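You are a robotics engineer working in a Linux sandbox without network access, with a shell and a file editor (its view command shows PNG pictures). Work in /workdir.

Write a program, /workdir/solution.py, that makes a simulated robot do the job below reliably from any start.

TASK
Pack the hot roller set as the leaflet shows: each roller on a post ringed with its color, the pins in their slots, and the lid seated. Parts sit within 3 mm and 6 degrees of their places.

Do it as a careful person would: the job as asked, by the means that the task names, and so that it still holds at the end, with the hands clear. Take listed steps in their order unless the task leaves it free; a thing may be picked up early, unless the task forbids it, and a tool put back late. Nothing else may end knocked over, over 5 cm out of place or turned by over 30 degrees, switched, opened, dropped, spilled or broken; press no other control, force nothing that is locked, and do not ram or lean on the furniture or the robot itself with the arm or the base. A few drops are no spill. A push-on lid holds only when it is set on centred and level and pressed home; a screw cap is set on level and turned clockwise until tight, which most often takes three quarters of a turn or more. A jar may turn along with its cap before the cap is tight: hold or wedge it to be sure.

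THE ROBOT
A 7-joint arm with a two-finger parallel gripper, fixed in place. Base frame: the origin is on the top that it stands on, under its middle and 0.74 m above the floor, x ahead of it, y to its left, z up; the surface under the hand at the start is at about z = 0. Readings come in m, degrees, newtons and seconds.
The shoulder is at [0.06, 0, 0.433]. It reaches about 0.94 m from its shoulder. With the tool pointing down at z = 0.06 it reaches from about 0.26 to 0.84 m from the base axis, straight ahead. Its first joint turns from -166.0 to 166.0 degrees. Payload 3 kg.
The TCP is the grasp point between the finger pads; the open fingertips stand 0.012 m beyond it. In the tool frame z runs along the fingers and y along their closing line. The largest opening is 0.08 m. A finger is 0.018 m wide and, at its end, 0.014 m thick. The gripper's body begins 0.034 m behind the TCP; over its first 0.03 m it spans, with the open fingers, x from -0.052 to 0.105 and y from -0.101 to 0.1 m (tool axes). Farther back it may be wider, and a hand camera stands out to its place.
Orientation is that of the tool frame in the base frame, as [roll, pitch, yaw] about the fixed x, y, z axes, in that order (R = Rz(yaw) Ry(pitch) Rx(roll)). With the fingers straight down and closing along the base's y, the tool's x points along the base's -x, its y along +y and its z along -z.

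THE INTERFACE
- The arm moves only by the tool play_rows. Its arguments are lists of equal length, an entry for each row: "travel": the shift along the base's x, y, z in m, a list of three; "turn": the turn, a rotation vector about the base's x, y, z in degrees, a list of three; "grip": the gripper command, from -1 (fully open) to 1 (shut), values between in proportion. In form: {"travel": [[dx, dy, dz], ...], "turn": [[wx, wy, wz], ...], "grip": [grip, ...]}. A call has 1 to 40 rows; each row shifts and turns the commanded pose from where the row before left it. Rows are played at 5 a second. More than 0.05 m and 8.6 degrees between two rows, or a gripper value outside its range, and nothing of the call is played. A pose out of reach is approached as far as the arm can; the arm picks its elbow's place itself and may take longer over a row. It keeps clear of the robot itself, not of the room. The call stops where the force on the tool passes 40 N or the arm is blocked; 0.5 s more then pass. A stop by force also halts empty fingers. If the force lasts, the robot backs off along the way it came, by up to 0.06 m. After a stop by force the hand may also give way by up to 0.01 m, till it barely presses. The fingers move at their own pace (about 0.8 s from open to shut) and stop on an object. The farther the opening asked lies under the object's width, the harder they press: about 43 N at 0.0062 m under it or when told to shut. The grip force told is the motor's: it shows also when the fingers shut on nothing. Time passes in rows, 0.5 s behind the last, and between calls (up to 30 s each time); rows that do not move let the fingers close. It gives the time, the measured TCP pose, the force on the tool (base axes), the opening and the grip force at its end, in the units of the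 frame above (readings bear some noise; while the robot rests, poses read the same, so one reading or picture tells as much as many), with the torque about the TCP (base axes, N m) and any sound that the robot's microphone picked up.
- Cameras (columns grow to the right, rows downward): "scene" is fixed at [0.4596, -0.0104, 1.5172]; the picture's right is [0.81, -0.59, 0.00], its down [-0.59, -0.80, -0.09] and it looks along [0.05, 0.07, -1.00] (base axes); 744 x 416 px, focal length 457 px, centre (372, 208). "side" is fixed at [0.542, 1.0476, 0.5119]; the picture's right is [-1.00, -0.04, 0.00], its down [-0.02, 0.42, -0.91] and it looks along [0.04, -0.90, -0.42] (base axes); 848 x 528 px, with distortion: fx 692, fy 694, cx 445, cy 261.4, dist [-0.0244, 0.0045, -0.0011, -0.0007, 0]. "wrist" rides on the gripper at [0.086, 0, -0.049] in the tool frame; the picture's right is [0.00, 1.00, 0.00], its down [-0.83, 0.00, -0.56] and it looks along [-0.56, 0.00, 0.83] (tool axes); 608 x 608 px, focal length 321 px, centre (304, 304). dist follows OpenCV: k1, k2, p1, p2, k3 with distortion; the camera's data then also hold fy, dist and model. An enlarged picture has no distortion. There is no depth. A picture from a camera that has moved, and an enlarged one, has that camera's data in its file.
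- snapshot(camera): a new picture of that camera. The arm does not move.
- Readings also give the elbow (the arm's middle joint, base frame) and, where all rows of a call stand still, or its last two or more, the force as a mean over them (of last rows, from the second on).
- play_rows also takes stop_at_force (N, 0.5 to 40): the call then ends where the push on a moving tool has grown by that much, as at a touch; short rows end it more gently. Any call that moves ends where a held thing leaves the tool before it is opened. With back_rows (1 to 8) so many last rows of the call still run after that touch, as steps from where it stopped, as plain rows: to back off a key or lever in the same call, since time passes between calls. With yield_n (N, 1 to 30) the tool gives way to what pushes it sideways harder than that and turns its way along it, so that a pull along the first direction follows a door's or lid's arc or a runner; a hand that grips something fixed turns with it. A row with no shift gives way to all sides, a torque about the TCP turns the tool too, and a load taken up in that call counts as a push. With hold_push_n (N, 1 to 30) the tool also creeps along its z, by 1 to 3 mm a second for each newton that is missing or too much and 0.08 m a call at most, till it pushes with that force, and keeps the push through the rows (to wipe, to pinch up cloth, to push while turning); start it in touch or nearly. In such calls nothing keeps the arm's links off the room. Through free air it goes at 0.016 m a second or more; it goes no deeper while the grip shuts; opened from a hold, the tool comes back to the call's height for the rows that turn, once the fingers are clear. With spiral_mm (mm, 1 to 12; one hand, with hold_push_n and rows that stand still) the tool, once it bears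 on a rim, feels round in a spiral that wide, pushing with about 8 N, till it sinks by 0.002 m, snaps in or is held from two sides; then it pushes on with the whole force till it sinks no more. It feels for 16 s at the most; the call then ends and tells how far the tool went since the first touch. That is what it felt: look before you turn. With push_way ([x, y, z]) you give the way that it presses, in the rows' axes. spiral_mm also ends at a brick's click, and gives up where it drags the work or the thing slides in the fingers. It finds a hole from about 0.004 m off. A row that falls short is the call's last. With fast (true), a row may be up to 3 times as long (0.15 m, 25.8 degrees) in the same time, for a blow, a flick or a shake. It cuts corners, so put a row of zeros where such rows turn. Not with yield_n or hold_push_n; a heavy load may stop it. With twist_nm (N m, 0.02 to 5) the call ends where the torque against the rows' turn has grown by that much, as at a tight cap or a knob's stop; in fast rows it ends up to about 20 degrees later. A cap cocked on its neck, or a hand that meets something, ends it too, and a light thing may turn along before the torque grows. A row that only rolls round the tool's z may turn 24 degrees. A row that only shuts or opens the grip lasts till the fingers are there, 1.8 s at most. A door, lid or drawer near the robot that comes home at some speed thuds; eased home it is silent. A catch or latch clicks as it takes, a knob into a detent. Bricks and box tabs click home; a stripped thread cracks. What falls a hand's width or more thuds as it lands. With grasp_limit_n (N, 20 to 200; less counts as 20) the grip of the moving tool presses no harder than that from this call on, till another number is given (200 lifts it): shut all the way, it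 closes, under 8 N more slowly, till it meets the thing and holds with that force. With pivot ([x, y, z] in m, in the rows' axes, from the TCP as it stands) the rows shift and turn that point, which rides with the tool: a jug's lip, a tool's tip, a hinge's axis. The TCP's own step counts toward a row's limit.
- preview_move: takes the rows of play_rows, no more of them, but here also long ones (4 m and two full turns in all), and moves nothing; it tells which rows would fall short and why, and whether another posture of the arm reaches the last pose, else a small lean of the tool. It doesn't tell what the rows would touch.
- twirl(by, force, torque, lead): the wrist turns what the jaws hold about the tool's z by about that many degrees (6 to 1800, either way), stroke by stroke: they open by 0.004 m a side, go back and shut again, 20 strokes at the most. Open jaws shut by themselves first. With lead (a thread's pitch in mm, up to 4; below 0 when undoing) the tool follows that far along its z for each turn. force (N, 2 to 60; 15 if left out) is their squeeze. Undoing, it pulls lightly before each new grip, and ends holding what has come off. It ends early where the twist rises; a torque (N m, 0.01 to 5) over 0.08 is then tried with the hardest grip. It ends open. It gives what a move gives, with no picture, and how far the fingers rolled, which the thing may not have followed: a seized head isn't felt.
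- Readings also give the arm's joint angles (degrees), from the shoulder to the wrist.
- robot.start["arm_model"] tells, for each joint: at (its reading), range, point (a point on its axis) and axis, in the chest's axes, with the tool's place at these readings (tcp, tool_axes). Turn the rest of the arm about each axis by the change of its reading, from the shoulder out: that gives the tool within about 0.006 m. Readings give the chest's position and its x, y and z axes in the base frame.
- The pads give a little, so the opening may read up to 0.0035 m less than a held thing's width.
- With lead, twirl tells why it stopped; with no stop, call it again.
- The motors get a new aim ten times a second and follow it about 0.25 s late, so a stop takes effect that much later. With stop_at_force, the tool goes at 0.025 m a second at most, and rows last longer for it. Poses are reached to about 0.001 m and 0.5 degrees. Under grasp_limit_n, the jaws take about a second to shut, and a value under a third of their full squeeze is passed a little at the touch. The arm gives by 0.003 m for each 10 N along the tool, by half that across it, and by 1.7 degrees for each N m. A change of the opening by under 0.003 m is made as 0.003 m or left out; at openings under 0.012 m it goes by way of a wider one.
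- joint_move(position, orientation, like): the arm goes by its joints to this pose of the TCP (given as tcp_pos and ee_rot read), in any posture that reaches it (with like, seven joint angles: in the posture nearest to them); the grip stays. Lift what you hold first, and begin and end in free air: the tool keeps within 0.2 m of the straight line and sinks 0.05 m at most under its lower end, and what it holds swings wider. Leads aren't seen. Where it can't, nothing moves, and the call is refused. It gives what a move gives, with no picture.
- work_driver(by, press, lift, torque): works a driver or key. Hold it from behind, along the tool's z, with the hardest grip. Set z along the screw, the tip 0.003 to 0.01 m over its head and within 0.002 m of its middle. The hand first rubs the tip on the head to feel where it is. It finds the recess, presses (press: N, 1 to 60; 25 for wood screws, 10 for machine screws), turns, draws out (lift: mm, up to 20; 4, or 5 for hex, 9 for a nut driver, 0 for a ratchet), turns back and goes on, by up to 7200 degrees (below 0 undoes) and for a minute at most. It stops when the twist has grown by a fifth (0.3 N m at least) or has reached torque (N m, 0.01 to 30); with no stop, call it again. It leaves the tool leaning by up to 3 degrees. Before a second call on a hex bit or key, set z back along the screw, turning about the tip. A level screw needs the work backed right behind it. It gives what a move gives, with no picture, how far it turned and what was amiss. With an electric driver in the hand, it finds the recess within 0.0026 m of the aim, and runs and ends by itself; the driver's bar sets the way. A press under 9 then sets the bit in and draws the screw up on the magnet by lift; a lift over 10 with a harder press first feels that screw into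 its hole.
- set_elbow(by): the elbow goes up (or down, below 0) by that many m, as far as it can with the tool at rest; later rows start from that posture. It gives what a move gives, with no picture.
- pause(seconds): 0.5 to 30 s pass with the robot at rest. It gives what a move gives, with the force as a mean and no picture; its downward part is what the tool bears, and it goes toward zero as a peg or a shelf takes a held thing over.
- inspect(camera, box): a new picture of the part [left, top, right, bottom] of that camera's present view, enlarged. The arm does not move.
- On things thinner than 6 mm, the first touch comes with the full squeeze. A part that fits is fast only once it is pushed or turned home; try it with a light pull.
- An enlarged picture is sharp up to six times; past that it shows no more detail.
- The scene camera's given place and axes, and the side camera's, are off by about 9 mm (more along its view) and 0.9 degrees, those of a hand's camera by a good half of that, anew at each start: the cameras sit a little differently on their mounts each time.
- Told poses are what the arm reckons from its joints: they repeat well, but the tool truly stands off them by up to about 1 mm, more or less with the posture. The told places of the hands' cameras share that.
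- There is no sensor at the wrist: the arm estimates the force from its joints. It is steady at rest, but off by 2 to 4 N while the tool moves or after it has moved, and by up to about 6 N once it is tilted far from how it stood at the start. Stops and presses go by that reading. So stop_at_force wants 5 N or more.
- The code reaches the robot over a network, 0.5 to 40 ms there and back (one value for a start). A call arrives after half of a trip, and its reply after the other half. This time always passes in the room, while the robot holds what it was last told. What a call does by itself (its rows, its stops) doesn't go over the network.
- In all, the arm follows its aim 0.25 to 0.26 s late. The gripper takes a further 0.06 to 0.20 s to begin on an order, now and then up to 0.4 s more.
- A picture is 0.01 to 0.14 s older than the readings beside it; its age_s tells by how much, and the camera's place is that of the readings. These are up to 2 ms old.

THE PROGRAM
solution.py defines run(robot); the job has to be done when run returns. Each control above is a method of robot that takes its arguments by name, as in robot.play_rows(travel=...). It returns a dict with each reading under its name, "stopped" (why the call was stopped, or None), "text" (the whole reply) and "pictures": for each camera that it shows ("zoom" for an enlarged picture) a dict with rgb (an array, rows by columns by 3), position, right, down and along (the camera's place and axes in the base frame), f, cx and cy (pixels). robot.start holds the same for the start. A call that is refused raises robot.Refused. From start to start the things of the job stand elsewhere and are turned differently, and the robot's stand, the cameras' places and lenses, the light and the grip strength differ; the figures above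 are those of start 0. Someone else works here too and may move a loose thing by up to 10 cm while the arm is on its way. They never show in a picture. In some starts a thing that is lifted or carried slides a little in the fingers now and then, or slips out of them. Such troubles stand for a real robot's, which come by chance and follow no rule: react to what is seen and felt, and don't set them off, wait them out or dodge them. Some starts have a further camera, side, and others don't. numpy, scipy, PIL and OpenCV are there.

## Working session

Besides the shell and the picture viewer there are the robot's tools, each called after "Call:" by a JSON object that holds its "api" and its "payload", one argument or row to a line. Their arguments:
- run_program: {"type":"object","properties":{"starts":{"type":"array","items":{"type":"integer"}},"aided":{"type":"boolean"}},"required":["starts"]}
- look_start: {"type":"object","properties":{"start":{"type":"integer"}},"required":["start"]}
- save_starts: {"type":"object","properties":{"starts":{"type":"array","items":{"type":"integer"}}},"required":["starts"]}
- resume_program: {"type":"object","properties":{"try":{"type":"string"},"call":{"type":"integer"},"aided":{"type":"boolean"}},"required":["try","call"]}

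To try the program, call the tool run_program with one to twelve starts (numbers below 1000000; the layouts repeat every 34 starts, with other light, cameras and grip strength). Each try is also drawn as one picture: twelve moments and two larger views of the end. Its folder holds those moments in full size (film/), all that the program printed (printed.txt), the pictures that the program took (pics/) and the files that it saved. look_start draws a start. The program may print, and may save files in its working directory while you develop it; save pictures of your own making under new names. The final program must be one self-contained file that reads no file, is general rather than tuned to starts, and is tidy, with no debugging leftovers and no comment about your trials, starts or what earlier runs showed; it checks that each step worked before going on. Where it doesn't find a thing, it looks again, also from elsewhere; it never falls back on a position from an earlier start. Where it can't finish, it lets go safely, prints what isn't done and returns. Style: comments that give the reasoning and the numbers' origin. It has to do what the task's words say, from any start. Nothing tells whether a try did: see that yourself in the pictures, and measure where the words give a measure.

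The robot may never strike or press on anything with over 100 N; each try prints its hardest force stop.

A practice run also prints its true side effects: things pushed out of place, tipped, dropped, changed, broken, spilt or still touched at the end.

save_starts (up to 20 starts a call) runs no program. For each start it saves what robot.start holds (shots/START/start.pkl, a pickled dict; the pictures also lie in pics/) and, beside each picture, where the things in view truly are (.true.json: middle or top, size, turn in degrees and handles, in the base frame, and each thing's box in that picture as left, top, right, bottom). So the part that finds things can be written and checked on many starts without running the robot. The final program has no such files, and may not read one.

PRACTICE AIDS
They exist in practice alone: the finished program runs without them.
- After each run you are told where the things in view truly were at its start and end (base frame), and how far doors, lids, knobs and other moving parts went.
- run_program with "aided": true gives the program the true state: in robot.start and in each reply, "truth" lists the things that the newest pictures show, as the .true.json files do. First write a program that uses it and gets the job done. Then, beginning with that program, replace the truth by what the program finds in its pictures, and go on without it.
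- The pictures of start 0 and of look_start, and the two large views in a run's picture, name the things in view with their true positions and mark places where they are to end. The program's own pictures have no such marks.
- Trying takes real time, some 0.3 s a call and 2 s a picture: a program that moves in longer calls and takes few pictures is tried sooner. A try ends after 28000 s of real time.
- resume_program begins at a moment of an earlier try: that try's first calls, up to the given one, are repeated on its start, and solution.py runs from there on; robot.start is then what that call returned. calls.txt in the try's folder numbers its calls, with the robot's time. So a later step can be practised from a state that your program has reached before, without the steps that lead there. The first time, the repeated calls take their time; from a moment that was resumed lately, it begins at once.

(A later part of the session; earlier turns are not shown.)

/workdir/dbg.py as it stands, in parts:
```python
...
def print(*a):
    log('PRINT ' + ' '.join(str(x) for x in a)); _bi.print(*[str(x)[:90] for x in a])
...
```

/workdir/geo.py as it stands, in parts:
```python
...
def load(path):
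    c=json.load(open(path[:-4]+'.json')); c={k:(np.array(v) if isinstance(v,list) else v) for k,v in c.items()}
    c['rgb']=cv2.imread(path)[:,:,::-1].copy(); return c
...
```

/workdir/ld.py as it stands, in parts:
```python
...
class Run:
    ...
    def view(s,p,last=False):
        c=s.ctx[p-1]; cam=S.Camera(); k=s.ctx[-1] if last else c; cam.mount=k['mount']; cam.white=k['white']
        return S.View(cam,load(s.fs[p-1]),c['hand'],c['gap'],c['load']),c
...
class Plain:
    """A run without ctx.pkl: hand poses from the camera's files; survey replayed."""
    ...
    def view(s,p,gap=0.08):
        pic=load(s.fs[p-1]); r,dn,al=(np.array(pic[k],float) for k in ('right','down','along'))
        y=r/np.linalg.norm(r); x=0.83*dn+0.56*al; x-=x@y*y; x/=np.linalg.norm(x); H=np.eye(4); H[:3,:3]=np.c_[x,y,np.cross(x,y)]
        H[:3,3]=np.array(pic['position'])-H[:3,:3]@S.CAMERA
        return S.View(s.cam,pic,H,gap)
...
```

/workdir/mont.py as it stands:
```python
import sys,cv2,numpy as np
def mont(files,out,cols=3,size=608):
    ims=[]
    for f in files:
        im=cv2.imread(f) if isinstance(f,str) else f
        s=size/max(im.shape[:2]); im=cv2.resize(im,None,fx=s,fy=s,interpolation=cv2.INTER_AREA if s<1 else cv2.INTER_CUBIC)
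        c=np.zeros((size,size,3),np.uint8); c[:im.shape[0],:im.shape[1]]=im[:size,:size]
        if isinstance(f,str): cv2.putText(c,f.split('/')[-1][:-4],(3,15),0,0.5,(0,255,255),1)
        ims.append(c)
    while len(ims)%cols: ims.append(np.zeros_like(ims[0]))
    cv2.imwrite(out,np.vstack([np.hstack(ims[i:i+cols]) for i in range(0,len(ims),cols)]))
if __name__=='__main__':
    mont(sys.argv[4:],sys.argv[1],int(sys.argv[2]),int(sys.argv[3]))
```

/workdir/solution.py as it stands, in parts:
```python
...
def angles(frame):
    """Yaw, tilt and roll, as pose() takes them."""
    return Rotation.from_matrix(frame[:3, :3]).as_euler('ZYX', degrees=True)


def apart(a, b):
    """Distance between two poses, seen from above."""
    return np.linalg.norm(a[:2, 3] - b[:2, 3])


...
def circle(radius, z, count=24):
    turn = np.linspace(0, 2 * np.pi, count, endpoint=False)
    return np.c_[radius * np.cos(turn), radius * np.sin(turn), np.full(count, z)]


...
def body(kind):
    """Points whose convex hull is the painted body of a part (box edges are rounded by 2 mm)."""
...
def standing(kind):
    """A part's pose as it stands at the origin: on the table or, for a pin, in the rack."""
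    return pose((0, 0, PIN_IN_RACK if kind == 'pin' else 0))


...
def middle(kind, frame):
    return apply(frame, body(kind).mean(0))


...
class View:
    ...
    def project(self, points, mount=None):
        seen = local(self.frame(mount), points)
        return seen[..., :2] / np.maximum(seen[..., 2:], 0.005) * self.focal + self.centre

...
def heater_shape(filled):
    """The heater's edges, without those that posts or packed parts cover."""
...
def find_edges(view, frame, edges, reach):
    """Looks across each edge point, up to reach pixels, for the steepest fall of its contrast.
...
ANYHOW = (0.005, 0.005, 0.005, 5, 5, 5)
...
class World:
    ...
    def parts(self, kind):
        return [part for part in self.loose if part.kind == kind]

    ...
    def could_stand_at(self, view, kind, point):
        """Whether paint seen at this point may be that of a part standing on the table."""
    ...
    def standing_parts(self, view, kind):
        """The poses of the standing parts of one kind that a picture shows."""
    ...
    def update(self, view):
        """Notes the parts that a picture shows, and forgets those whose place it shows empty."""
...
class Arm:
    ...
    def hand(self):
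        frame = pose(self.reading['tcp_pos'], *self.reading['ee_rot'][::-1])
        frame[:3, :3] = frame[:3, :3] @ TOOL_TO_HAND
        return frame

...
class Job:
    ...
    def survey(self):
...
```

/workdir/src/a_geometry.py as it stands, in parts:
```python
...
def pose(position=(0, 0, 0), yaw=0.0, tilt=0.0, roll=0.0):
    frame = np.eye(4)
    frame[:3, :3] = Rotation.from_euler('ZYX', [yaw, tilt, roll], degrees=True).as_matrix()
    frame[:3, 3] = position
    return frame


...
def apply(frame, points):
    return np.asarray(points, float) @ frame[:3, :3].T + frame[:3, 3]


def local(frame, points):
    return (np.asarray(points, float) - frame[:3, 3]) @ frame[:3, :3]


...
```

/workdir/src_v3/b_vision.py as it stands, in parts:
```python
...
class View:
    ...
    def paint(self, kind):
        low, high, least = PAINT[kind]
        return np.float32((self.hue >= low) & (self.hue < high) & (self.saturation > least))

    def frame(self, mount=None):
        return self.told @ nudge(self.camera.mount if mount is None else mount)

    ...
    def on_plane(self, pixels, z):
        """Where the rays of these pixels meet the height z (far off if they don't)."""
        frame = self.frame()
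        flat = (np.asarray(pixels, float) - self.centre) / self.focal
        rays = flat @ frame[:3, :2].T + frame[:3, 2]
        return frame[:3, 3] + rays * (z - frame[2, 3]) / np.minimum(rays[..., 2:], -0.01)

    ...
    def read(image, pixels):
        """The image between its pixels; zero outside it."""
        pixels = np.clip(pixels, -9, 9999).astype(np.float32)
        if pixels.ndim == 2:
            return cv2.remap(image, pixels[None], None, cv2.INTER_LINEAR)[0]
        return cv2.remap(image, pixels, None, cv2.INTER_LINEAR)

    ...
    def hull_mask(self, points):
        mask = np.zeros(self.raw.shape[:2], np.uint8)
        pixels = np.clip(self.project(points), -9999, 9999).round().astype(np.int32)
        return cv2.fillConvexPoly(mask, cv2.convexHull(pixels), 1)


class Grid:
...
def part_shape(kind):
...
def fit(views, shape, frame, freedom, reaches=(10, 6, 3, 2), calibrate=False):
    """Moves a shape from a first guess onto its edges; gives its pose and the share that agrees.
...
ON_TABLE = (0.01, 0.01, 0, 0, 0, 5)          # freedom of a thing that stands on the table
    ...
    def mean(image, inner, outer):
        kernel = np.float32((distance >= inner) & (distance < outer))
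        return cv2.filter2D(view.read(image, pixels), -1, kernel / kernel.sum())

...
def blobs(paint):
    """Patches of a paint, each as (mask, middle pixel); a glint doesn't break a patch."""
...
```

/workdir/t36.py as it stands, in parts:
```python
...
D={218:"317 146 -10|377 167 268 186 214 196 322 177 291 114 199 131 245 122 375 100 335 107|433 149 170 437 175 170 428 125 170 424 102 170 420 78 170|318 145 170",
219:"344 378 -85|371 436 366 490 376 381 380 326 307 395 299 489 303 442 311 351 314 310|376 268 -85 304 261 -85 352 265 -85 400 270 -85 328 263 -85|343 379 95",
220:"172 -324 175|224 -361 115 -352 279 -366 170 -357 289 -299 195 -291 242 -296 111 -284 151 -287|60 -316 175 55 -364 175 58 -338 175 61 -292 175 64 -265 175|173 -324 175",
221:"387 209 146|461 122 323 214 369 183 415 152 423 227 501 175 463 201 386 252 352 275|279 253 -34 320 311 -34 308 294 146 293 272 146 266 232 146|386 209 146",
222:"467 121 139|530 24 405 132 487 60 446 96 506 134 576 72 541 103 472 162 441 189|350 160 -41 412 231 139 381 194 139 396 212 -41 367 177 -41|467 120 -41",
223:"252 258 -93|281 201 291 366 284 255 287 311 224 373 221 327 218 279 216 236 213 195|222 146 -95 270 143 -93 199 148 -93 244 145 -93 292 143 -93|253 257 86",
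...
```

View /workdir/runs/064_start226/film.png

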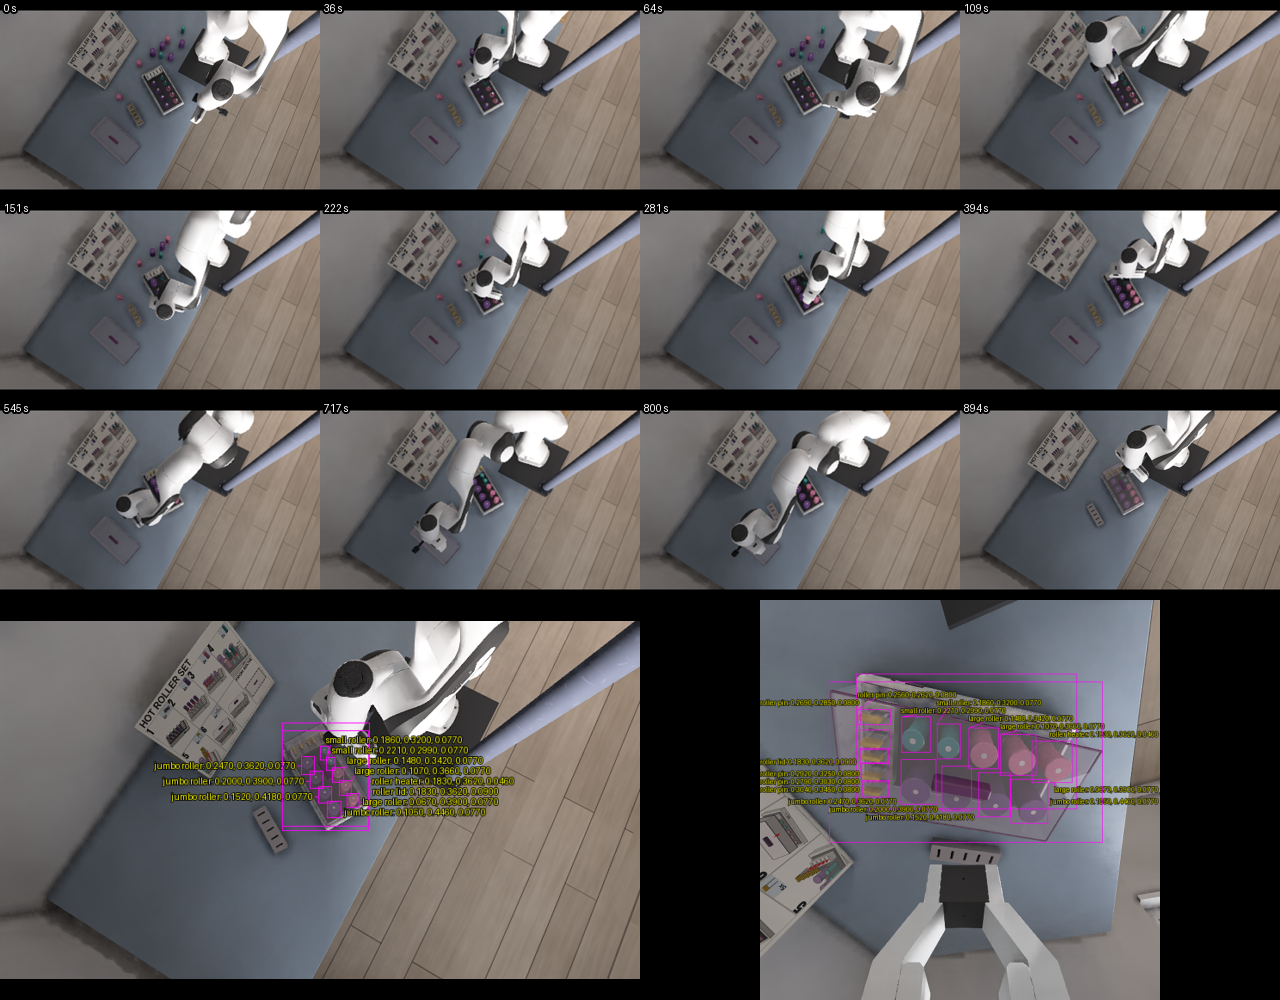

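```bash
cd /workdir && cat > t60.py <<'E'
import numpy as np, solution as S
src=open('t36.py').read(); exec(src[src.index('D={'):src.index('kinds=')])
al=[];ac=[]
for n,s in D.items():
    h,r,p,l=[np.array(x.split(),float) for x in s.split('|')]
    R=r.reshape(-1,2)/1000; P=p.reshape(-1,3)[:,:2]/1000
    seats=np.array([at for _,at in S.SEATS])
    # heater pose refined within its rounding by the nine rollers
    best=min(((np.linalg.norm(R[:,None]-S.apply(H,seats[:9])[:,:2],axis=2).min(1)**2).sum(),i,H) for i,H in enumerate(
        S.pose(((h[0]+dx)/1000,(h[1]+dy)/1000,0),h[2]+da) for dx in (-.5,-.25,0,.25,.5) for dy in (-.5,-.25,0,.25,.5) for da in np.linspace(-.5,.5,11)))[2]
    q=S.local(best,np.c_[P,np.zeros(5)])[:,:2]; q=q[q[:,1].argsort()]-seats[9:14,:2]
    al+=list(q[:,0]*1000); ac+=list(q[:,1]*1000)
    print(n,'along',(q[:,0]*1000).round(1),'across',(q[:,1]*1000).round(1),'worst %.1f'%(np.linalg.norm(q,axis=1).max()*1000))
print('along mean %.2f sd %.2f; |across| mean %.2f sd %.2f'%(np.mean(al),np.std(al),np.mean(np.abs(ac)),np.std(np.abs(ac))))
E
python3 t60.py; awk '$2>585' runs/064_start226/calls.txt | grep -v preview | awk '{printf "%s:%s ", $2, substr($4,1,4)}'; python3 - <<'E'
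import json,glob
fs=sorted(glob.glob('/workdir/runs/064_start226/pics/*_wrist.json'),key=lambda s:int(s.split('/')[-1].split('_')[0]))
print()
for f in fs[-34:]:
    d=json.load(open(f)); print(f.split('/')[-1][:3], [round(x,3) for x in d['position']], [round(x,2) for x in d['along']])
E
```

```text
218 along [-0.3 -0.4 -0.4  0.5 -0. ] across [-0.9 -0.6 -1.3 -0.8  1.5] worst 1.5
219 along [ 0.2  0.3  0.3 -0.6 -0.6] across [-1.4 -1.3 -1.2 -1.1 -1. ] worst 1.4
220 along [-0.3  0.4 -0.7 -0.6  0.2] across [-2.   1.1  1.1 -0.8  1.4] worst 2.0
221 along [-1.  -0.5 -0.3  0.8 -0.1] across [ 0.9 -2.3  0.3 -0.1  0.5] worst 2.4
222 along [ 0.9  0.5  0.  -0.6  1.1] across [ 1.   1.9  1.3 -0.7 -0.7] worst 1.9
223 along [-0.6  0.1 -0.2  0.2 -1.1] across [ 1.6  0.7 -1.3  0.8 -1.3] worst 1.7
224 along [-0.7 -0.7 -1.3  0.1 -0.5] across [1.6 1.8 1.3 1.6 1. ] worst 2.0
225 along [-0.4  0.3 -0.7  0.4  0.4] across [-2.7 -2.5  0.1 -1.9 -2.3] worst 2.7
226 along [ 0.7  0.2 -0.4 -0.4 -0.2] across [-1.2  1.2 -2.2 -0.7 -1.3] worst 2.2
227 along [-0.1 -0.1  0.1 -0.8 -0.6] across [ 1.4 -1.6 -1.6 -0.5  0.5] worst 1.6
228 along [-0.2 -0.2 -0.   0.2 -0.5] across [-1.  -1.7  1.2 -1.7  0.7] worst 1.7
229 along [-0.1 -0.1 -0.2 -0.2 -0.3] across [1.  1.  1.1 1.1 1.2] worst 1.2
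along mean -0.15 sd 0.48; |across| mean 1.23 sd 0.55
587.5:play 588.5:play 589.6:play 590.8:play 590.8:snap 592.6:play 596.6:play 597.9:set_ 597.9:snap 599.7:play 600.6:play 606.4:play 607.5:play 608.7:play 610.6:play 611.6:play 615.8:play 615.8:snap 616.8:play 620.8:play 621.8:play 622.9:play 624.1:play 624.1:snap 625.8:play 625.8:snap 629.3:play 629.4:snap 633.0:play 633.1:snap 634.7:play 638.6:play 638.7:snap 640.3:play 640.4:snap 646.0:play 646.1:snap 647.0:play 660.2:play 668.3:play 668.3:snap 671.2:play 671.2:snap 676.5:play 676.5:snap 677.6:play 684.5:play 684.6:snap 688.3:play 688.4:snap 694.0:play 694.1:snap 695.1:play 708.2:play 716.5:play 716.6:snap 719.5:play 719.5:snap 724.7:play 724.8:snap 725.8:play 732.7:play 732.8:snap 736.5:play 736.6:snap 742.1:play 742.2:snap 743.2:play 750.3:play 750.4:snap 754.0:play 754.1:snap 759.8:play 759.8:snap 760.8:play 773.9:play 782.5:play 784.0:set_ 784.0:snap 787.0:play 787.0:snap 792.2:play 792.3:snap 793.3:play 800.2:play 800.2:snap 803.2:play 803.2:snap 808.5:play 808.5:snap 809.5:play 816.5:play 816.5:snap 820.2:play 820.3:snap 826.0:play 826.0:snap 827.0:play 834.1:play 834.1:snap 835.0:play 836.3:play 842.2:play 843.4:play 845.3:play 847.2:play 869.0:play 871.0:set_ 871.0:snap 872.0:play 876.9:play 877.6:play 878.6:play 882.1:play 884.7:play 884.7:snap 891.4:play 892.9:set_ 892.9:snap 894.0:play 
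460 [0.309, 0.319, 0.269] [-0.53, 0.17, -0.83]
463 [0.109, 0.236, 0.268] [0.11, 0.56, -0.82]
466 [0.237, 0.431, 0.271] [-0.55, 0.06, -0.83]
473 [0.249, 0.691, 0.191] [0.12, 0.69, -0.71]
476 [0.231, 0.647, 0.249] [0.14, 0.54, -0.83]
479 [0.133, 0.79, 0.349] [0.55, -0.14, -0.83]
486 [0.29, 0.861, 0.223] [-0.08, -0.4, -0.91]
489 [0.291, 0.847, 0.25] [-0.15, -0.54, -0.83]
493 [0.283, 0.826, 0.348] [-0.15, -0.55, -0.82]
499 [0.256, 0.692, 0.177] [0.14, 0.8, -0.58]
502 [0.236, 0.653, 0.249] [0.15, 0.54, -0.83]
505 [0.131, 0.788, 0.349] [0.54, -0.14, -0.83]
513 [0.288, 0.847, 0.236] [-0.05, -0.24, -0.97]
516 [0.292, 0.846, 0.249] [-0.15, -0.54, -0.83]
519 [0.282, 0.826, 0.349] [-0.14, -0.54, -0.83]
524 [0.254, 0.697, 0.194] [0.13, 0.68, -0.72]
527 [0.235, 0.654, 0.25] [0.14, 0.54, -0.83]
530 [0.132, 0.788, 0.349] [0.55, -0.14, -0.82]
536 [0.256, 0.689, 0.16] [0.17, 0.89, -0.43]
539 [0.237, 0.653, 0.249] [0.15, 0.54, -0.82]
543 [0.132, 0.788, 0.349] [0.54, -0.14, -0.83]
551 [0.283, 0.837, 0.246] [-0.01, -0.07, -1.0]
554 [0.291, 0.848, 0.249] [-0.15, -0.54, -0.83]
557 [0.283, 0.825, 0.349] [-0.15, -0.54, -0.83]
563 [0.285, 0.864, 0.222] [-0.07, -0.41, -0.91]
566 [0.289, 0.848, 0.25] [-0.15, -0.54, -0.83]
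569 [0.283, 0.826, 0.349] [-0.14, -0.55, -0.82]
574 [0.254, 0.692, 0.176] [0.14, 0.8, -0.58]
577 [0.236, 0.653, 0.248] [0.14, 0.54, -0.83]
580 [0.132, 0.788, 0.349] [0.54, -0.15, -0.83]
586 [0.256, 0.69, 0.143] [0.18, 0.95, -0.27]
597 [0.231, 0.449, 0.203] [-0.48, -0.84, -0.27]
604 [0.233, 0.448, 0.193] [-0.49, -0.83, -0.27]
609 [0.138, 0.231, 0.349] [0.18, 0.54, -0.82]
```

```bash
cd /workdir && grep -n -A42 "^def match_blob" src/b_vision.py; grep -n -A16 "^def painted_share" src/b_vision.py; cat > t61.py <<'E'
import numpy as np, ld, cv2
from solution import *
p = ld.Plain('064_start226'); w = p.survey()
for v in p.vs: w.update(v)
print([ (q.frame[:3,3].round(3), round(angles(q.frame)[0],1), round(q.distance,2)) for q in w.parts('lid')])
w.filled=set(range(14)); w.loose=w.parts('lid')
idx={int(f.split('/')[-1].split('_')[0]):i+1 for i,f in enumerate(p.fs)}
for n in (473,476,479,486,489,493,499,513,524,536,551,563,574,586):
    v=p.view(idx[n],0.056)
    height = middle('lid', standing('lid'))[2]
    patches=[(int(m.sum()), v.on_plane(px,height).round(3), bool(w.could_stand_at(v,'lid',v.on_plane(px,height)))) for m,px in blobs(v.paint('lid'))]
    print(n,[(f[:2,3].round(3),round(angles(f)[0],1)) for f in w.standing_parts(v,'lid')],[x for x in patches if x[0]>150][:4])
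E
python3 t61.py; P=runs/064_start226/pics; python3 mont.py pics/m226.png 4 320 $P/473_wrist.png $P/476_wrist.png $P/479_wrist.png $P/486_wrist.png $P/499_wrist.png $P/513_wrist.png $P/551_wrist.png $P/586_wrist.png
```

```text
392:def match_blob(view, mask, point, kind):
393-    """The pose of a standing pin or lid whose painted body, round point, makes this patch."""
394-    def overlap(frame):
395-        hull = view.hull_mask(apply(frame, body(kind))) > 0
396-        return np.count_nonzero(hull & mask) / max(np.count_nonzero(hull | mask), 1)
397-
398-    guess = max((pose((point[0], point[1], 0), yaw) @ standing(kind) for yaw in range(0, 180, 12)),
399-                key=overlap)
400-    if overlap(guess) < 0.5:
401-        return None
402-    frame, share = fit([view], part_shape(kind), guess, ON_TABLE, reaches=(12, 8, 5, 3, 2)
403-                       if kind == 'lid' else (5, 3, 2))
404-    # A pin may lean, and a glint may take the colour out of one of its faces.
405-    least_overlap, least_share = (0.55, 0.35) if kind == 'pin' else (0.6, 0.5)
406-    return frame if overlap(frame) > least_overlap and share > least_share else None
407-
408-
409-def painted_share(view, kind, frame):
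410-    """How much of a part's outline its paint fills, as far as the hand leaves it in view."""
411-    inside = view.hull_mask(apply(frame, body(kind))) * view.clear
412-    return (view.paint(kind) * inside).sum() / max(inside.sum(), 1)
413-
414-
415-def swarm(score, place, scatter, seed):
416-    """The best pose that a swarm of poses round a place closes in on, and its score.
417-
418-    score takes the places and rotation matrices of all; scatter is how far they turn, in radians.
419-    """
420-    chance, count = np.random.default_rng(seed), 600
421-    places = np.tile(place, (count, 1))
422-    turns = Rotation.from_rotvec(chance.normal(0, scatter, (count, 3)))
423-    stride = np.maximum(np.divide(scatter, 8), 0.05)
424-    for spread in np.geomspace(1, 0.05, 16):
425-        scores = score(places, turns.as_matrix())
426-        best = np.tile(np.argsort(-scores)[:count // 15], 15)
427-        step = chance.normal(0, spread, (count, 6)) * (np.arange(count) >= count // 15)[:, None]
428-        turns = turns[best] * Rotation.from_rotvec(stride * step[:, 3:])
429-        places = places[best] + 0.006 * step[:, :3]
430-    return nudge(np.append(places[0], turns[0].as_rotvec())), scores.max()
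431-
432-
433-def locate(views, evidence, kind, near, heater):
434-    """The pose, in any attitude, at which a part fills its paint in all views; or None.
409:def painted_share(view, kind, frame):
410-    """How much of a part's outline its paint fills, as far as the hand leaves it in view."""
411-    inside = view.hull_mask(apply(frame, body(kind))) * view.clear
412-    return (view.paint(kind) * inside).sum() / max(inside.sum(), 1)
413-
414-
415-def swarm(score, place, scatter, seed):
416-    """The best pose that a swarm of poses round a place closes in on, and its score.
417-
418-    score takes the places and rotation matrices of all; scatter is how far they turn, in radians.
419-    """
420-    chance, count = np.random.default_rng(seed), 600
421-    places = np.tile(place, (count, 1))
422-    turns = Rotation.from_rotvec(chance.normal(0, scatter, (count, 3)))
423-    stride = np.maximum(np.divide(scatter, 8), 0.05)
424-    for spread in np.geomspace(1, 0.05, 16):
425-        scores = score(places, turns.as_matrix())
[(array([0.273, 0.78 , 0.   ]), np.float64(169.5), np.float64(0.72))]
473 [] [(8435, array([0.273, 0.789, 0.091]), True), (2965, array([0.257, 0.718, 0.091]), True), (200, array([0.293, 0.705, 0.091]), True), (180, array([0.313, 0.701, 0.091]), True)]
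476 [(array([0.272, 0.79 ]), np.float64(169.5))] [(3564, array([0.273, 0.789, 0.091]), True), (1285, array([0.277, 0.712, 0.091]), True)]
479 [(array([0.276, 0.789]), np.float64(169.1))] [(1336, array([0.272, 0.79 , 0.091]), True)]
486 [] [(6122, array([0.273, 0.789, 0.091]), True)]
489 [] [(270, array([0.167, 0.411, 0.091]), False), (624, array([0.088, 0.444, 0.091]), False), (299, array([0.139, 0.436, 0.091]), False), (4704, array([0.274, 0.788, 0.091]), True)]
493 [(array([0.273, 0.79 ]), np.float64(169.8))] [(275, array([0.163, 0.395, 0.091]), False), (286, array([0.084, 0.436, 0.091]), False), (2468, array([0.274, 0.789, 0.091]), True)]
499 [] [(10394, array([0.273, 0.789, 0.091]), True)]
513 [] [(5257, array([0.273, 0.789, 0.091]), True)]
524 [] [(8706, array([0.273, 0.789, 0.091]), True), (3283, array([0.259, 0.719, 0.091]), True), (176, array([0.197, 0.726, 0.091]), True)]
536 [] [(12407, array([0.272, 0.788, 0.091]), True)]
551 [] [(5072, array([0.273, 0.789, 0.091]), True)]
563 [] [(6476, array([0.274, 0.79 , 0.091]), True)]
574 [] [(10394, array([0.272, 0.789, 0.091]), True)]
586 [(array([0.271, 0.789]), np.float64(170.7))] [(15469, array([0.271, 0.788, 0.091]), True)]
```

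View /workdir/pics/m226.png

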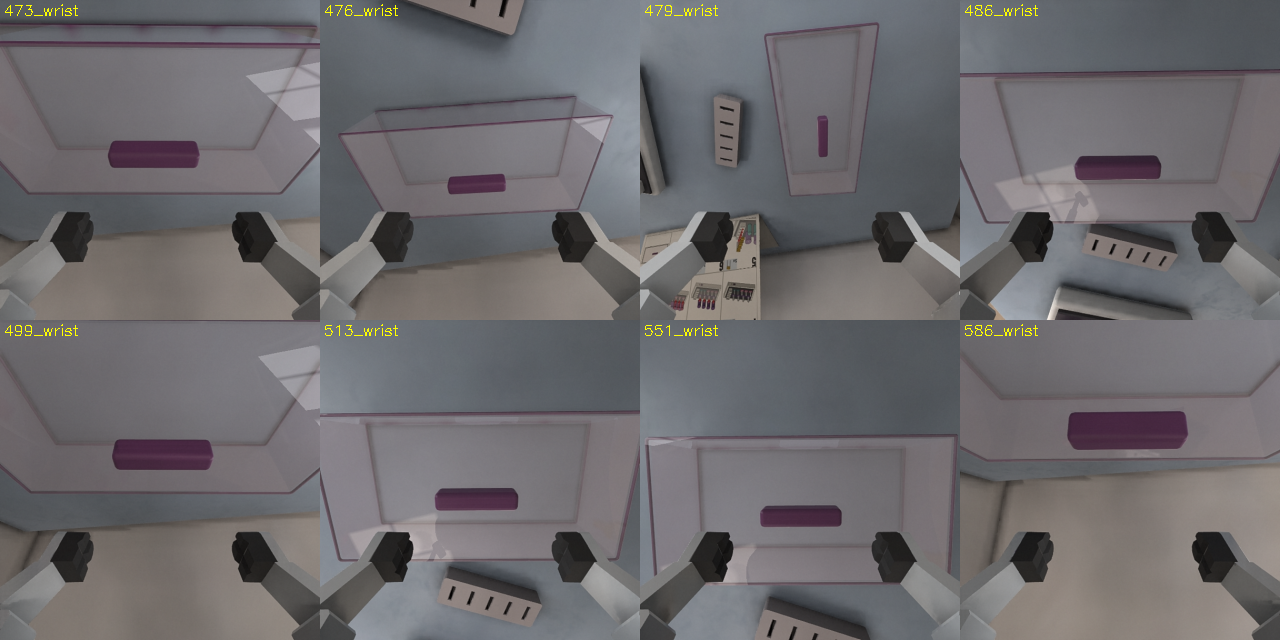

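```bash
cd /workdir && grep -n -A32 "^def part_shape" src/b_vision.py; grep -n -A62 "^def fit(" src/b_vision.py; grep -n -A30 "def find_edges\|def edges\|def seek_edge" src/b_vision.py | head -50; cat > t62.py <<'E'
import numpy as np, ld, cv2
from solution import *
p = ld.Plain('064_start226'); w = p.survey()
idx={int(f.split('/')[-1].split('_')[0]):i+1 for i,f in enumerate(p.fs)}
for n in (473,476,479,486,489,493,499,513,536,551,586):
    v=p.view(idx[n],0.056); height = middle('lid', standing('lid'))[2]
    mask,px=max(blobs(v.paint('lid')),key=lambda b:b[0].sum()); point=v.on_plane(px,height)
    def overlap(frame):
        hull = v.hull_mask(apply(frame, body('lid'))) > 0
        return np.count_nonzero(hull & mask) / max(np.count_nonzero(hull | mask), 1)
    guess = max((pose((point[0], point[1], 0), yaw) for yaw in range(0, 180, 12)), key=overlap)
    fr, share = fit([v], part_shape('lid'), guess, ON_TABLE, reaches=(12, 8, 5, 3, 2))
    print(n, round(overlap(guess),2), round(overlap(fr),2), round(share,2), fr[:2,3].round(4), angles(fr)[0].round(1))
E
python3 t62.py
```

```text
171:def part_shape(kind):
172-    def shape(view, frame):
173-        edges = [outline_edge(view, frame, kind)]
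174-        if kind == 'lid':                    # the clear lid shows a tinted line round its top
175-            edges += rectangle_edges((0, 0, LID[2][1]), (LID[0][1], LID[1][1]), 'lid', 0.008)
176-        return edges
177-    return shape
178-
179-
180-def heater_shape(filled):
181-    """The heater's edges, without those that posts or packed parts cover."""
182-    def shape(view, frame):
183-        eye = local(frame, view.frame()[:3, 3])
184-        block = np.array(PIN_BLOCK)
185-        edges = rectangle_edges(np.append(block[:2].mean(1), block[2, 1]),
186-                                np.ptp(block[:2], axis=1) / 2, 'bright', 0.008)
187-        for points, outward, along, contrast in rectangle_edges(
188-                (0, 0, DECK[2][1]), (DECK[0][1], DECK[1][1]), 'dark', 0.006):
189-            # A side that faces us is dark down to its foot; the top is rounded by 2 mm.
190-            facing = (eye - points[0]) @ outward[0] > 0
191-            points[:, 2] = (DECK[2][0] if facing else DECK[2][1]) - 0.002
192-            edges.append((points, outward, along, contrast))
193-        columns = [(0.1135, y, 0.024, PIN_BLOCK[2][1]) for y in np.linspace(-0.045, 0.045, 5)]
194-        for seat, (kind, (x, y, z)) in enumerate(SEATS[:-1]):
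195-            if seat in filled:
196-                columns.append((x, y, ROLLER_RADIUS.get(kind, 0.012) + 0.002, z + ROLLER_HEIGHT))
197-                if kind in ROLLER_RADIUS:
198-                    edges.append(circle_edge((x, y, z + ROLLER_HEIGHT), DOT_RADIUS, 'bright', 10))
199-            elif kind in ROLLER_RADIUS:
200-                columns.append((x, y, POST_TIP_RADIUS[kind] + 0.005, POST_TOP))
201-                edges.append(circle_edge((x, y, z), ROLLER_RADIUS[kind], kind, 24))
202-                edges.append(circle_edge((x, y, POST_TOP), POST_TIP_RADIUS[kind], 'bright', 8))
203-        shown = []
250:def fit(views, shape, frame, freedom, reaches=(10, 6, 3, 2), calibrate=False):
251-    """Moves a shape from a first guess onto its edges; gives its pose and the share that agrees.
252-
253-    freedom holds how far off the guess may be (m, degrees) along and about the base's axes. With
254-    calibrate, the camera's mount is fitted too; the data sheet has it off by 5 mm and 0.5 degrees.
255-    """
256-    camera = views[0].camera
257-    spread = np.array(list(freedom) + [0.005 * calibrate] * 3 + [0.5 * calibrate] * 3, float)
258-    spread[[3, 4, 5, 9, 10, 11]] *= np.pi / 180
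259-    free = np.flatnonzero(spread)
260-    first_mount = camera.mount
261-    pivot = pose(frame[:3, 3])
262-    carried = np.linalg.inv(pivot) @ frame
263-
264-    def unpack(values):
265-        change = np.zeros(12)
266-        change[free] = values * spread[free]
267-        return pivot @ nudge(change[:6]) @ carried, first_mount + change[6:]
268-
269-    def misses(values):
270-        moved, mount = unpack(values)
271-        return np.hstack([((view.project(apply(moved, points), mount) - pixels) * normal).sum(1)
272-                          for view, (points, pixels, normal, _) in zip(views, found)])
273-
274-    values = np.zeros(len(free))
275-    for reach in reaches:
276-        moved, camera.mount = unpack(values)
277-        found = [find_edges(view, moved, shape(view, moved), reach) for view in views]
278-        # Cauchy's loss lets go of points that caught some other edge.
279-        values = least_squares(lambda v: np.append(misses(v), 0.3 * v), values, loss='cauchy',
280-                               f_scale=max(0.4, reach / 5), max_nfev=15).x
281-    moved, camera.mount = unpack(values)
282-    return moved, (np.abs(misses(values)) < 1.2).sum() / max(sum(f[3] for f in found), 20)
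283-
284-
285-ON_TABLE = (0.01, 0.01, 0, 0, 0, 5)          # freedom of a thing that stands on the table
286-ANYHOW = (0.005, 0.005, 0.005, 5, 5, 5)
287-
288-
289-# ---------------------------------------------------------------------------------------------
290-# Finding the things
291-
292-def table_likeness(views, heater):
293-    """For each view, 1 where a pixel has the table's colour, which prevails round the heater."""
294-    round_about = apply(heater, np.vstack([circle(radius, 0, 60) for radius in (0.19, 0.22)]))
295-    round_about = np.vstack([round_about, apply(heater, lattice(np.linspace(-0.15, 0.15, 30),
296-                                                                [-0.11, 0.11], [0]))])
297-    colour = np.median(np.vstack([view.sample(view.chroma, round_about[view.shows(round_about)])
298-                                  for view in views if view.shows(round_about).any()]), axis=0)
299-    return [np.float32(np.linalg.norm(view.chroma - colour, axis=2) < 0.07) for view in views]
300-
301-
302-def find_heater(views, filled):
303-    """A dark deck in a white rim, with the right paint at each post; None if nothing is like it."""
304-    def paler(view):
305-        return np.clip(np.log((view.grey + 4) / (cv2.blur(view.grey, (61, 61)) + 4)), -0.5, 0.5)
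306-
307-    pale = [paler(view) for view in views]
308-    template = [(pale, lattice(np.linspace(-0.13, 0.08, 8), [-0.06, 0, 0.06], [DECK[2][1]]), -1),
309-                (pale, lattice(np.linspace(-0.14, 0.14, 8), [-0.076, 0.076], [DECK[2][0]]), 1),
310-                (pale, lattice([0.1135], np.linspace(-0.036, 0.036, 4), [PIN_BLOCK[2][1]]), 0.5)]
311-    for kind, radius in ROLLER_RADIUS.items():
312-        paint = [view.paint(kind) for view in views]
223:def find_edges(view, frame, edges, reach):
224-    """Looks across each edge point, up to reach pixels, for the steepest fall of its contrast.
225-
226-    Gives the points that were found, their pixels and normals, and how many were in view.
227-    """
228-    points, outward, along = (np.vstack([np.broadcast_to(e[k], e[0].shape) for e in edges])
229-                              for k in range(3))
230-    weights = np.vstack([np.tile(CONTRAST[e[3]], (len(e[0]), 1)) for e in edges])
231-    pixels = view.project(apply(frame, points))
232-    tangent = view.project(apply(frame, points + 1e-3 * along)) - pixels
233-    tangent /= np.linalg.norm(tangent, axis=1, keepdims=True) + 1e-12
234-    normal = tangent[:, ::-1] * (1, -1)
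235-    away = view.project(apply(frame, points + 1e-3 * outward)) - pixels
236-    normal *= np.sign((away * normal).sum(1, keepdims=True))
237-    steps = np.arange(-reach - 1, reach + 1.1, 0.5)
238-    lines = pixels[:, None] + steps[:, None] * normal[:, None]
239-    colours = sum(view.read(view.rgb, lines + k * tangent[:, None]) for k in (-1, 0, 1)) / 3
240-    fall = -2 * gaussian_filter1d((colours * weights[:, None]).sum(2), 1.6, order=1, mode='nearest')
241-    peak = np.clip(fall.argmax(1), 1, len(steps) - 2)
242-    before, at, after = (fall[np.arange(len(peak)), peak + k] for k in (-1, 0, 1))
243-    offset = steps[peak] + 0.25 * (after - before) / np.maximum(2 * at - before - after, 1e-6)
244-    in_view = view.read(view.clear, lines).min(1) > 0.99
245-    # Grain makes slopes of up to about one grey level a pixel.
246-    found = in_view & (at > 1.2) & (fall.argmax(1) == peak)
247-    return points[found], (pixels + offset[:, None] * normal)[found], normal[found], in_view.sum()
248-
249-
250-def fit(views, shape, frame, freedom, reaches=(10, 6, 3, 2), calibrate=False):
251-    """Moves a shape from a first guess onto its edges; gives its pose and the share that agrees.
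252-
253-    freedom holds how far off the guess may be (m, degrees) along and about the base's axes. With
473 0.9 0.9 0.33 [0.2714 0.7891] 168.0
476 0.89 0.88 0.5 [0.2716 0.7898] 169.5
479 0.84 0.85 0.68 [0.2755 0.7889] 169.1
486 0.8 0.8 0.34 [0.2728 0.7888] 169.3
489 0.79 0.78 0.44 [0.2745 0.7897] 170.2
493 0.88 0.88 0.56 [0.2733 0.7897] 169.8
499 0.9 0.9 0.49 [0.2713 0.7884] 170.9
513 0.76 0.76 0.37 [0.2737 0.7904] 170.4
536 0.9 0.9 0.42 [0.2709 0.7883] 170.5
551 0.77 0.75 0.44 [0.2761 0.7898] 169.8
586 0.89 0.91 0.55 [0.2706 0.789 ] 170.7
```

```bash
cd /workdir && cat > t63.py <<'E'
import numpy as np, ld, cv2
from solution import *
p = ld.Plain('064_start226'); w = p.survey()
print('mount', (p.cam.mount[:3]*1000).round(1), np.degrees(p.cam.mount[3:]).round(2), 'share', round(p.share,2), 'heater', w.heater[:2,3].round(4), angles(w.heater)[0].round(2))
idx={int(f.split('/')[-1].split('_')[0]):i+1 for i,f in enumerate(p.fs)}
ims=[]
for n in (473,486):
    v=p.view(idx[n],0.056)
    fr, share = fit([v], part_shape('lid'), pose((0.273,0.789,0),169), ON_TABLE, reaches=(12, 8, 5, 3, 2))
    edges=part_shape('lid')(v,fr); im=cv2.imread(p.fs[idx[n]-1])
    for e in edges:
        pts,pix,nor,cnt=find_edges(v,fr,[e],8); d=((pix-v.project(apply(fr,pts)))*nor).sum(1)
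        print(n,len(e[0]),cnt,len(pts),np.percentile(d,(10,50,90)).round(1) if len(d) else None, np.round(e[0].mean(0),3))
        for q in v.project(apply(fr,e[0])): cv2.circle(im,tuple(int(round(x)) for x in q),1,(0,255,0),-1)
    ims.append(im)
cv2.imwrite('pics/l226.png',np.hstack(ims))
vs=[p.view(idx[n],0.056) for n in (473,476,479,486,489,493,513,551)]
fr,share=fit(vs,part_shape('lid'),pose((0.273,0.789,0),169),ANYHOW,reaches=(12,8,5,3,2,2)); print('anyhow',fr[:3,3].round(4),angles(fr).round(2),round(share,2))
fr,share=fit(vs,part_shape('lid'),pose((0.273,0.789,0),169),ON_TABLE,reaches=(12,8,5,3,2,2),calibrate=True); print('calib',fr[:3,3].round(4),angles(fr).round(2),round(share,2),(p.cam.mount[:3]*1000).round(1), np.degrees(p.cam.mount[3:]).round(2))
E
python3 t63.py
```

```text
mount [-0.   6.8 10.5] [ 0.49 -0.56  0.02] share 0.75 heater [0.1811 0.3635] -30.51
473 48 48 48 [-3.8 -1.2  0.3] [-0.     0.001  0.092]
473 19 4 4 [-3.8 -3.6 -3.5] [-0.146 -0.     0.08 ]
473 19 7 7 [-8.3 -8.1 -7.7] [ 0.146 -0.     0.08 ]
473 37 37 37 [-5.4 -2.   1. ] [ 0.    -0.073  0.08 ]
473 37 25 16 [-8.2 -4.9 -0.8] [0.    0.073 0.08 ]
486 48 48 48 [-5.  -1.7  3.5] [ 0.    -0.     0.092]
486 19 6 6 [-8.1 -7.9 -7.8] [-0.146 -0.     0.08 ]
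486 19 6 6 [-6.8 -6.6 -6.4] [ 0.146 -0.     0.08 ]
486 37 34 34 [-0.3 -0.   0.1] [ 0.    -0.073  0.08 ]
486 37 20 16 [-5.7 -5.2 -4.9] [0.    0.073 0.08 ]
anyhow [ 0.273   0.7896 -0.0033] [ 1.6938e+02  1.0000e-02 -2.9000e-01] 0.68
calib [0.2734 0.7896 0.    ] [169.29   0.     0.  ] 0.73 [-0.8  7.2  7.5] [ 0.3  -0.36  0.16]
```

View /workdir/pics/l226.png

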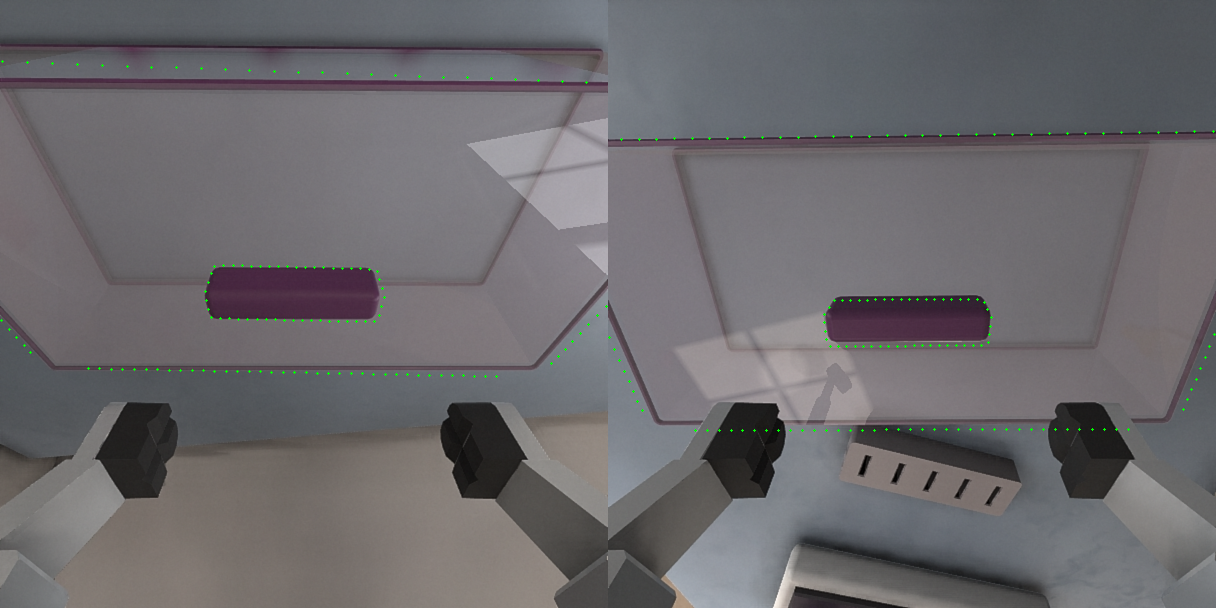

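```bash
cd /workdir && cat > t64.py <<'E'
import numpy as np, ld, cv2, sys
from solution import *
def show(tag,p,h,share): print(tag,'mount', (p.cam.mount[:3]*1000).round(1), np.degrees(p.cam.mount[3:]).round(2), 'share', round(share,3), 'heater', h[:2,3].round(4), angles(h)[0].round(2))
p = ld.Plain('064_start226'); w = p.survey(); show('first',p,w.heater,p.share); h=w.heater
for k in range(3):
    h,share=fit(p.cv,heater_shape(set()),h,ON_TABLE,reaches=(14,10,7,5,3,2,2),calibrate=True); show('again',p,h,share)
ims=[]
for v,f in zip(p.cv,p.fs[7:11]):
    im=cv2.imread(f)
    for e in heater_shape(set())(v,h):
        for q in v.project(apply(h,e[0])): cv2.circle(im,tuple(int(round(x)) for x in q),1,(0,255,0),-1)
    ims.append(im); print(v.hand[:3,3].round(3), angles(v.hand).round(), round(fit([v],heater_shape(set()),h,ON_TABLE,reaches=(2,))[1],2), [ (f[:2,3].round(4), angles(f)[0].round(2), round(s,2)) for f,s in [fit([v],heater_shape(set()),h,ON_TABLE,reaches=(10,6,3,2))]])
cv2.imwrite('pics/c226.png',np.vstack([np.hstack([i[:450] for i in ims[:2]]),np.hstack([i[:450] for i in ims[2:]])]))
E
python3 t64.py
```

```text
first mount [-0.   6.8 10.5] [ 0.49 -0.56  0.02] share 0.752 heater [0.1811 0.3635] -30.51
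again mount [ 0.   6.8 10.5] [ 0.5  -0.56  0.02] share 0.752 heater [0.1811 0.3635] -30.51
again mount [ 0.   6.8 10.5] [ 0.5  -0.56  0.02] share 0.752 heater [0.1811 0.3635] -30.51
again mount [ 0.   6.8 10.5] [ 0.5  -0.56  0.02] share 0.751 heater [0.1811 0.3635] -30.51
[0.243 0.322 0.24 ] [-26.  -0.  -0.] 0.91 [(array([0.1818, 0.3616]), np.float64(-30.47), np.float64(0.97))]
[0.139 0.407 0.201] [79.  0. -0.] 0.89 [(array([0.181 , 0.3635]), np.float64(-30.53), np.float64(0.89))]
[0.197 0.344 0.201] [154.  -0.  -0.] 0.97 [(array([0.1801, 0.3641]), np.float64(-30.52), np.float64(0.99))]
[0.13  0.359 0.24 ] [-101.   -0.    0.] 0.96 [(array([0.1813, 0.3636]), np.float64(-30.46), np.float64(0.96))]
```

View /workdir/pics/c226.png

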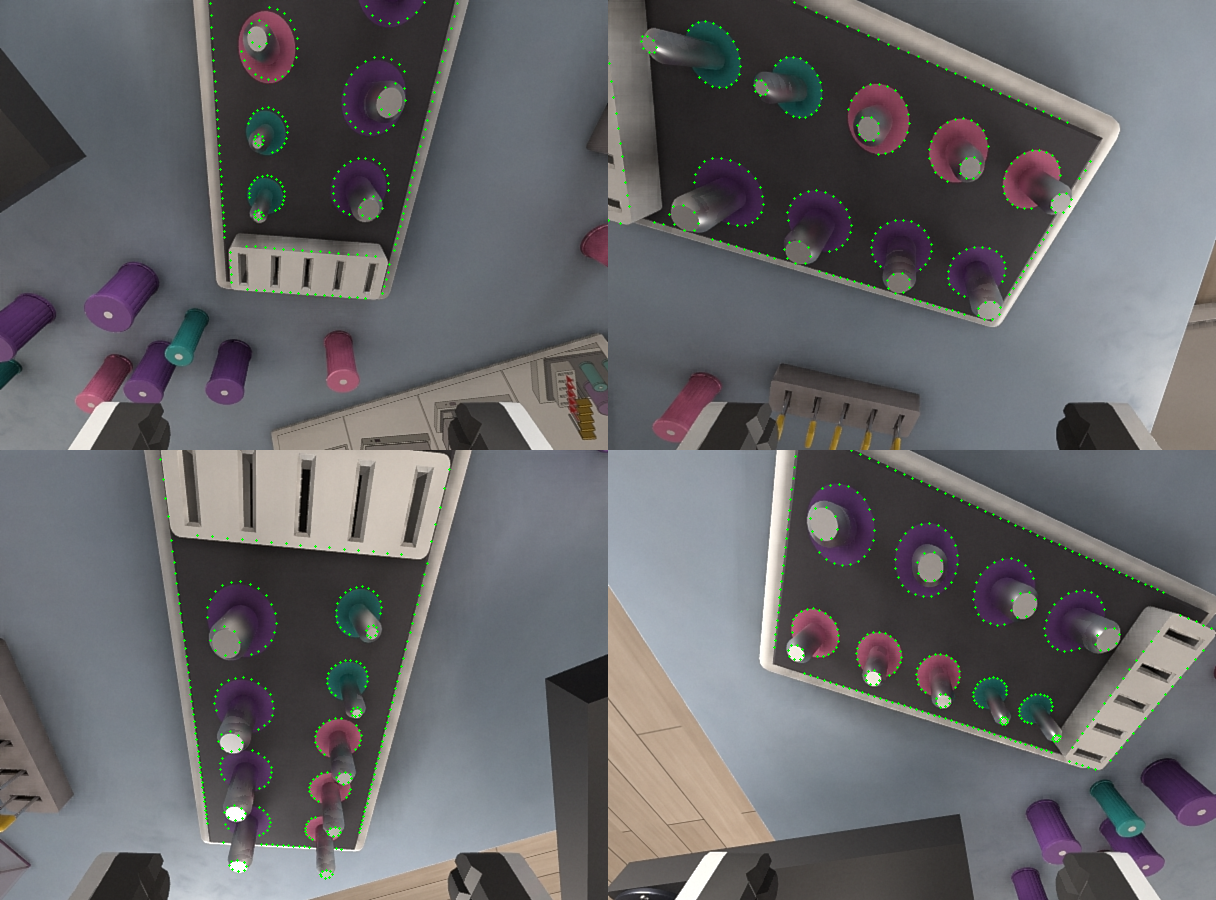

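```bash
cd /workdir && nproc && cat > t65.py <<'E'
import numpy as np, ld, glob, sys
from multiprocessing import Pool
from solution import *
def one(d):
    try:
        p = ld.Plain(d); w = p.survey()
        singles=[fit([v],heater_shape(set()),w.heater,ON_TABLE,reaches=(6,3,2)) for v in p.cv]
        return d[5:], round(p.share,2), round(min(s for _,s in singles),2), round(1000*max(apart(f,w.heater) for f,_ in singles),1), (p.cam.mount[:3]*1000).round(1).tolist()
    except Exception as e: return d[5:], -1, 0, 0, str(e)[:40]
if __name__=='__main__':
    ds=[d for r in ('029','037','038','047','049','064') for d in sorted(glob.glob(f'runs/{r}_start*'))]
    with Pool(4) as pool: res=pool.map(one,ds)
    res.sort(key=lambda r:r[1]); print(len(res))
    for r in res[:12]: print(r)
    print(np.percentile([r[1] for r in res],(25,50,75)))
E
time OMP_NUM_THREADS=1 python3 t65.py
```

```text
2
51
('064_start226', np.float64(0.75), np.float64(0.89), np.float64(2.1), [-0.0, 6.8, 10.5])
('029_start171', np.float64(0.94), np.float64(0.94), np.float64(0.7), [5.0, -1.4, -0.6])
('037_start191', np.float64(0.94), np.float64(0.93), np.float64(0.2), [-1.6, 0.2, -7.3])
('049_start212', np.float64(0.94), np.float64(0.93), np.float64(0.1), [-1.3, 0.1, 3.2])
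('029_start178', np.float64(0.95), np.float64(0.94), np.float64(0.2), [-0.8, -3.7, 5.5])
('049_start209', np.float64(0.95), np.float64(0.94), np.float64(0.3), [3.0, 0.2, -1.1])
('049_start211', np.float64(0.95), np.float64(0.9), np.float64(0.3), [1.5, -2.9, 1.7])
('029_start173', np.float64(0.96), np.float64(0.93), np.float64(0.3), [2.8, 3.9, 5.4])
('029_start177', np.float64(0.96), np.float64(0.9), np.float64(0.3), [3.6, -2.1, 1.8])
('029_start180', np.float64(0.96), np.float64(0.94), np.float64(0.1), [-6.8, 0.5, 0.6])
('037_start183', np.float64(0.96), np.float64(0.94), np.float64(0.1), [-5.0, 1.7, 1.0])
('037_start186', np.float64(0.96), np.float64(0.93), np.float64(0.5), [5.6, -3.9, -2.7])
[0.96 0.97 0.98]
real	1m6.850s
user	2m4.347s
sys	0m2.435s
```

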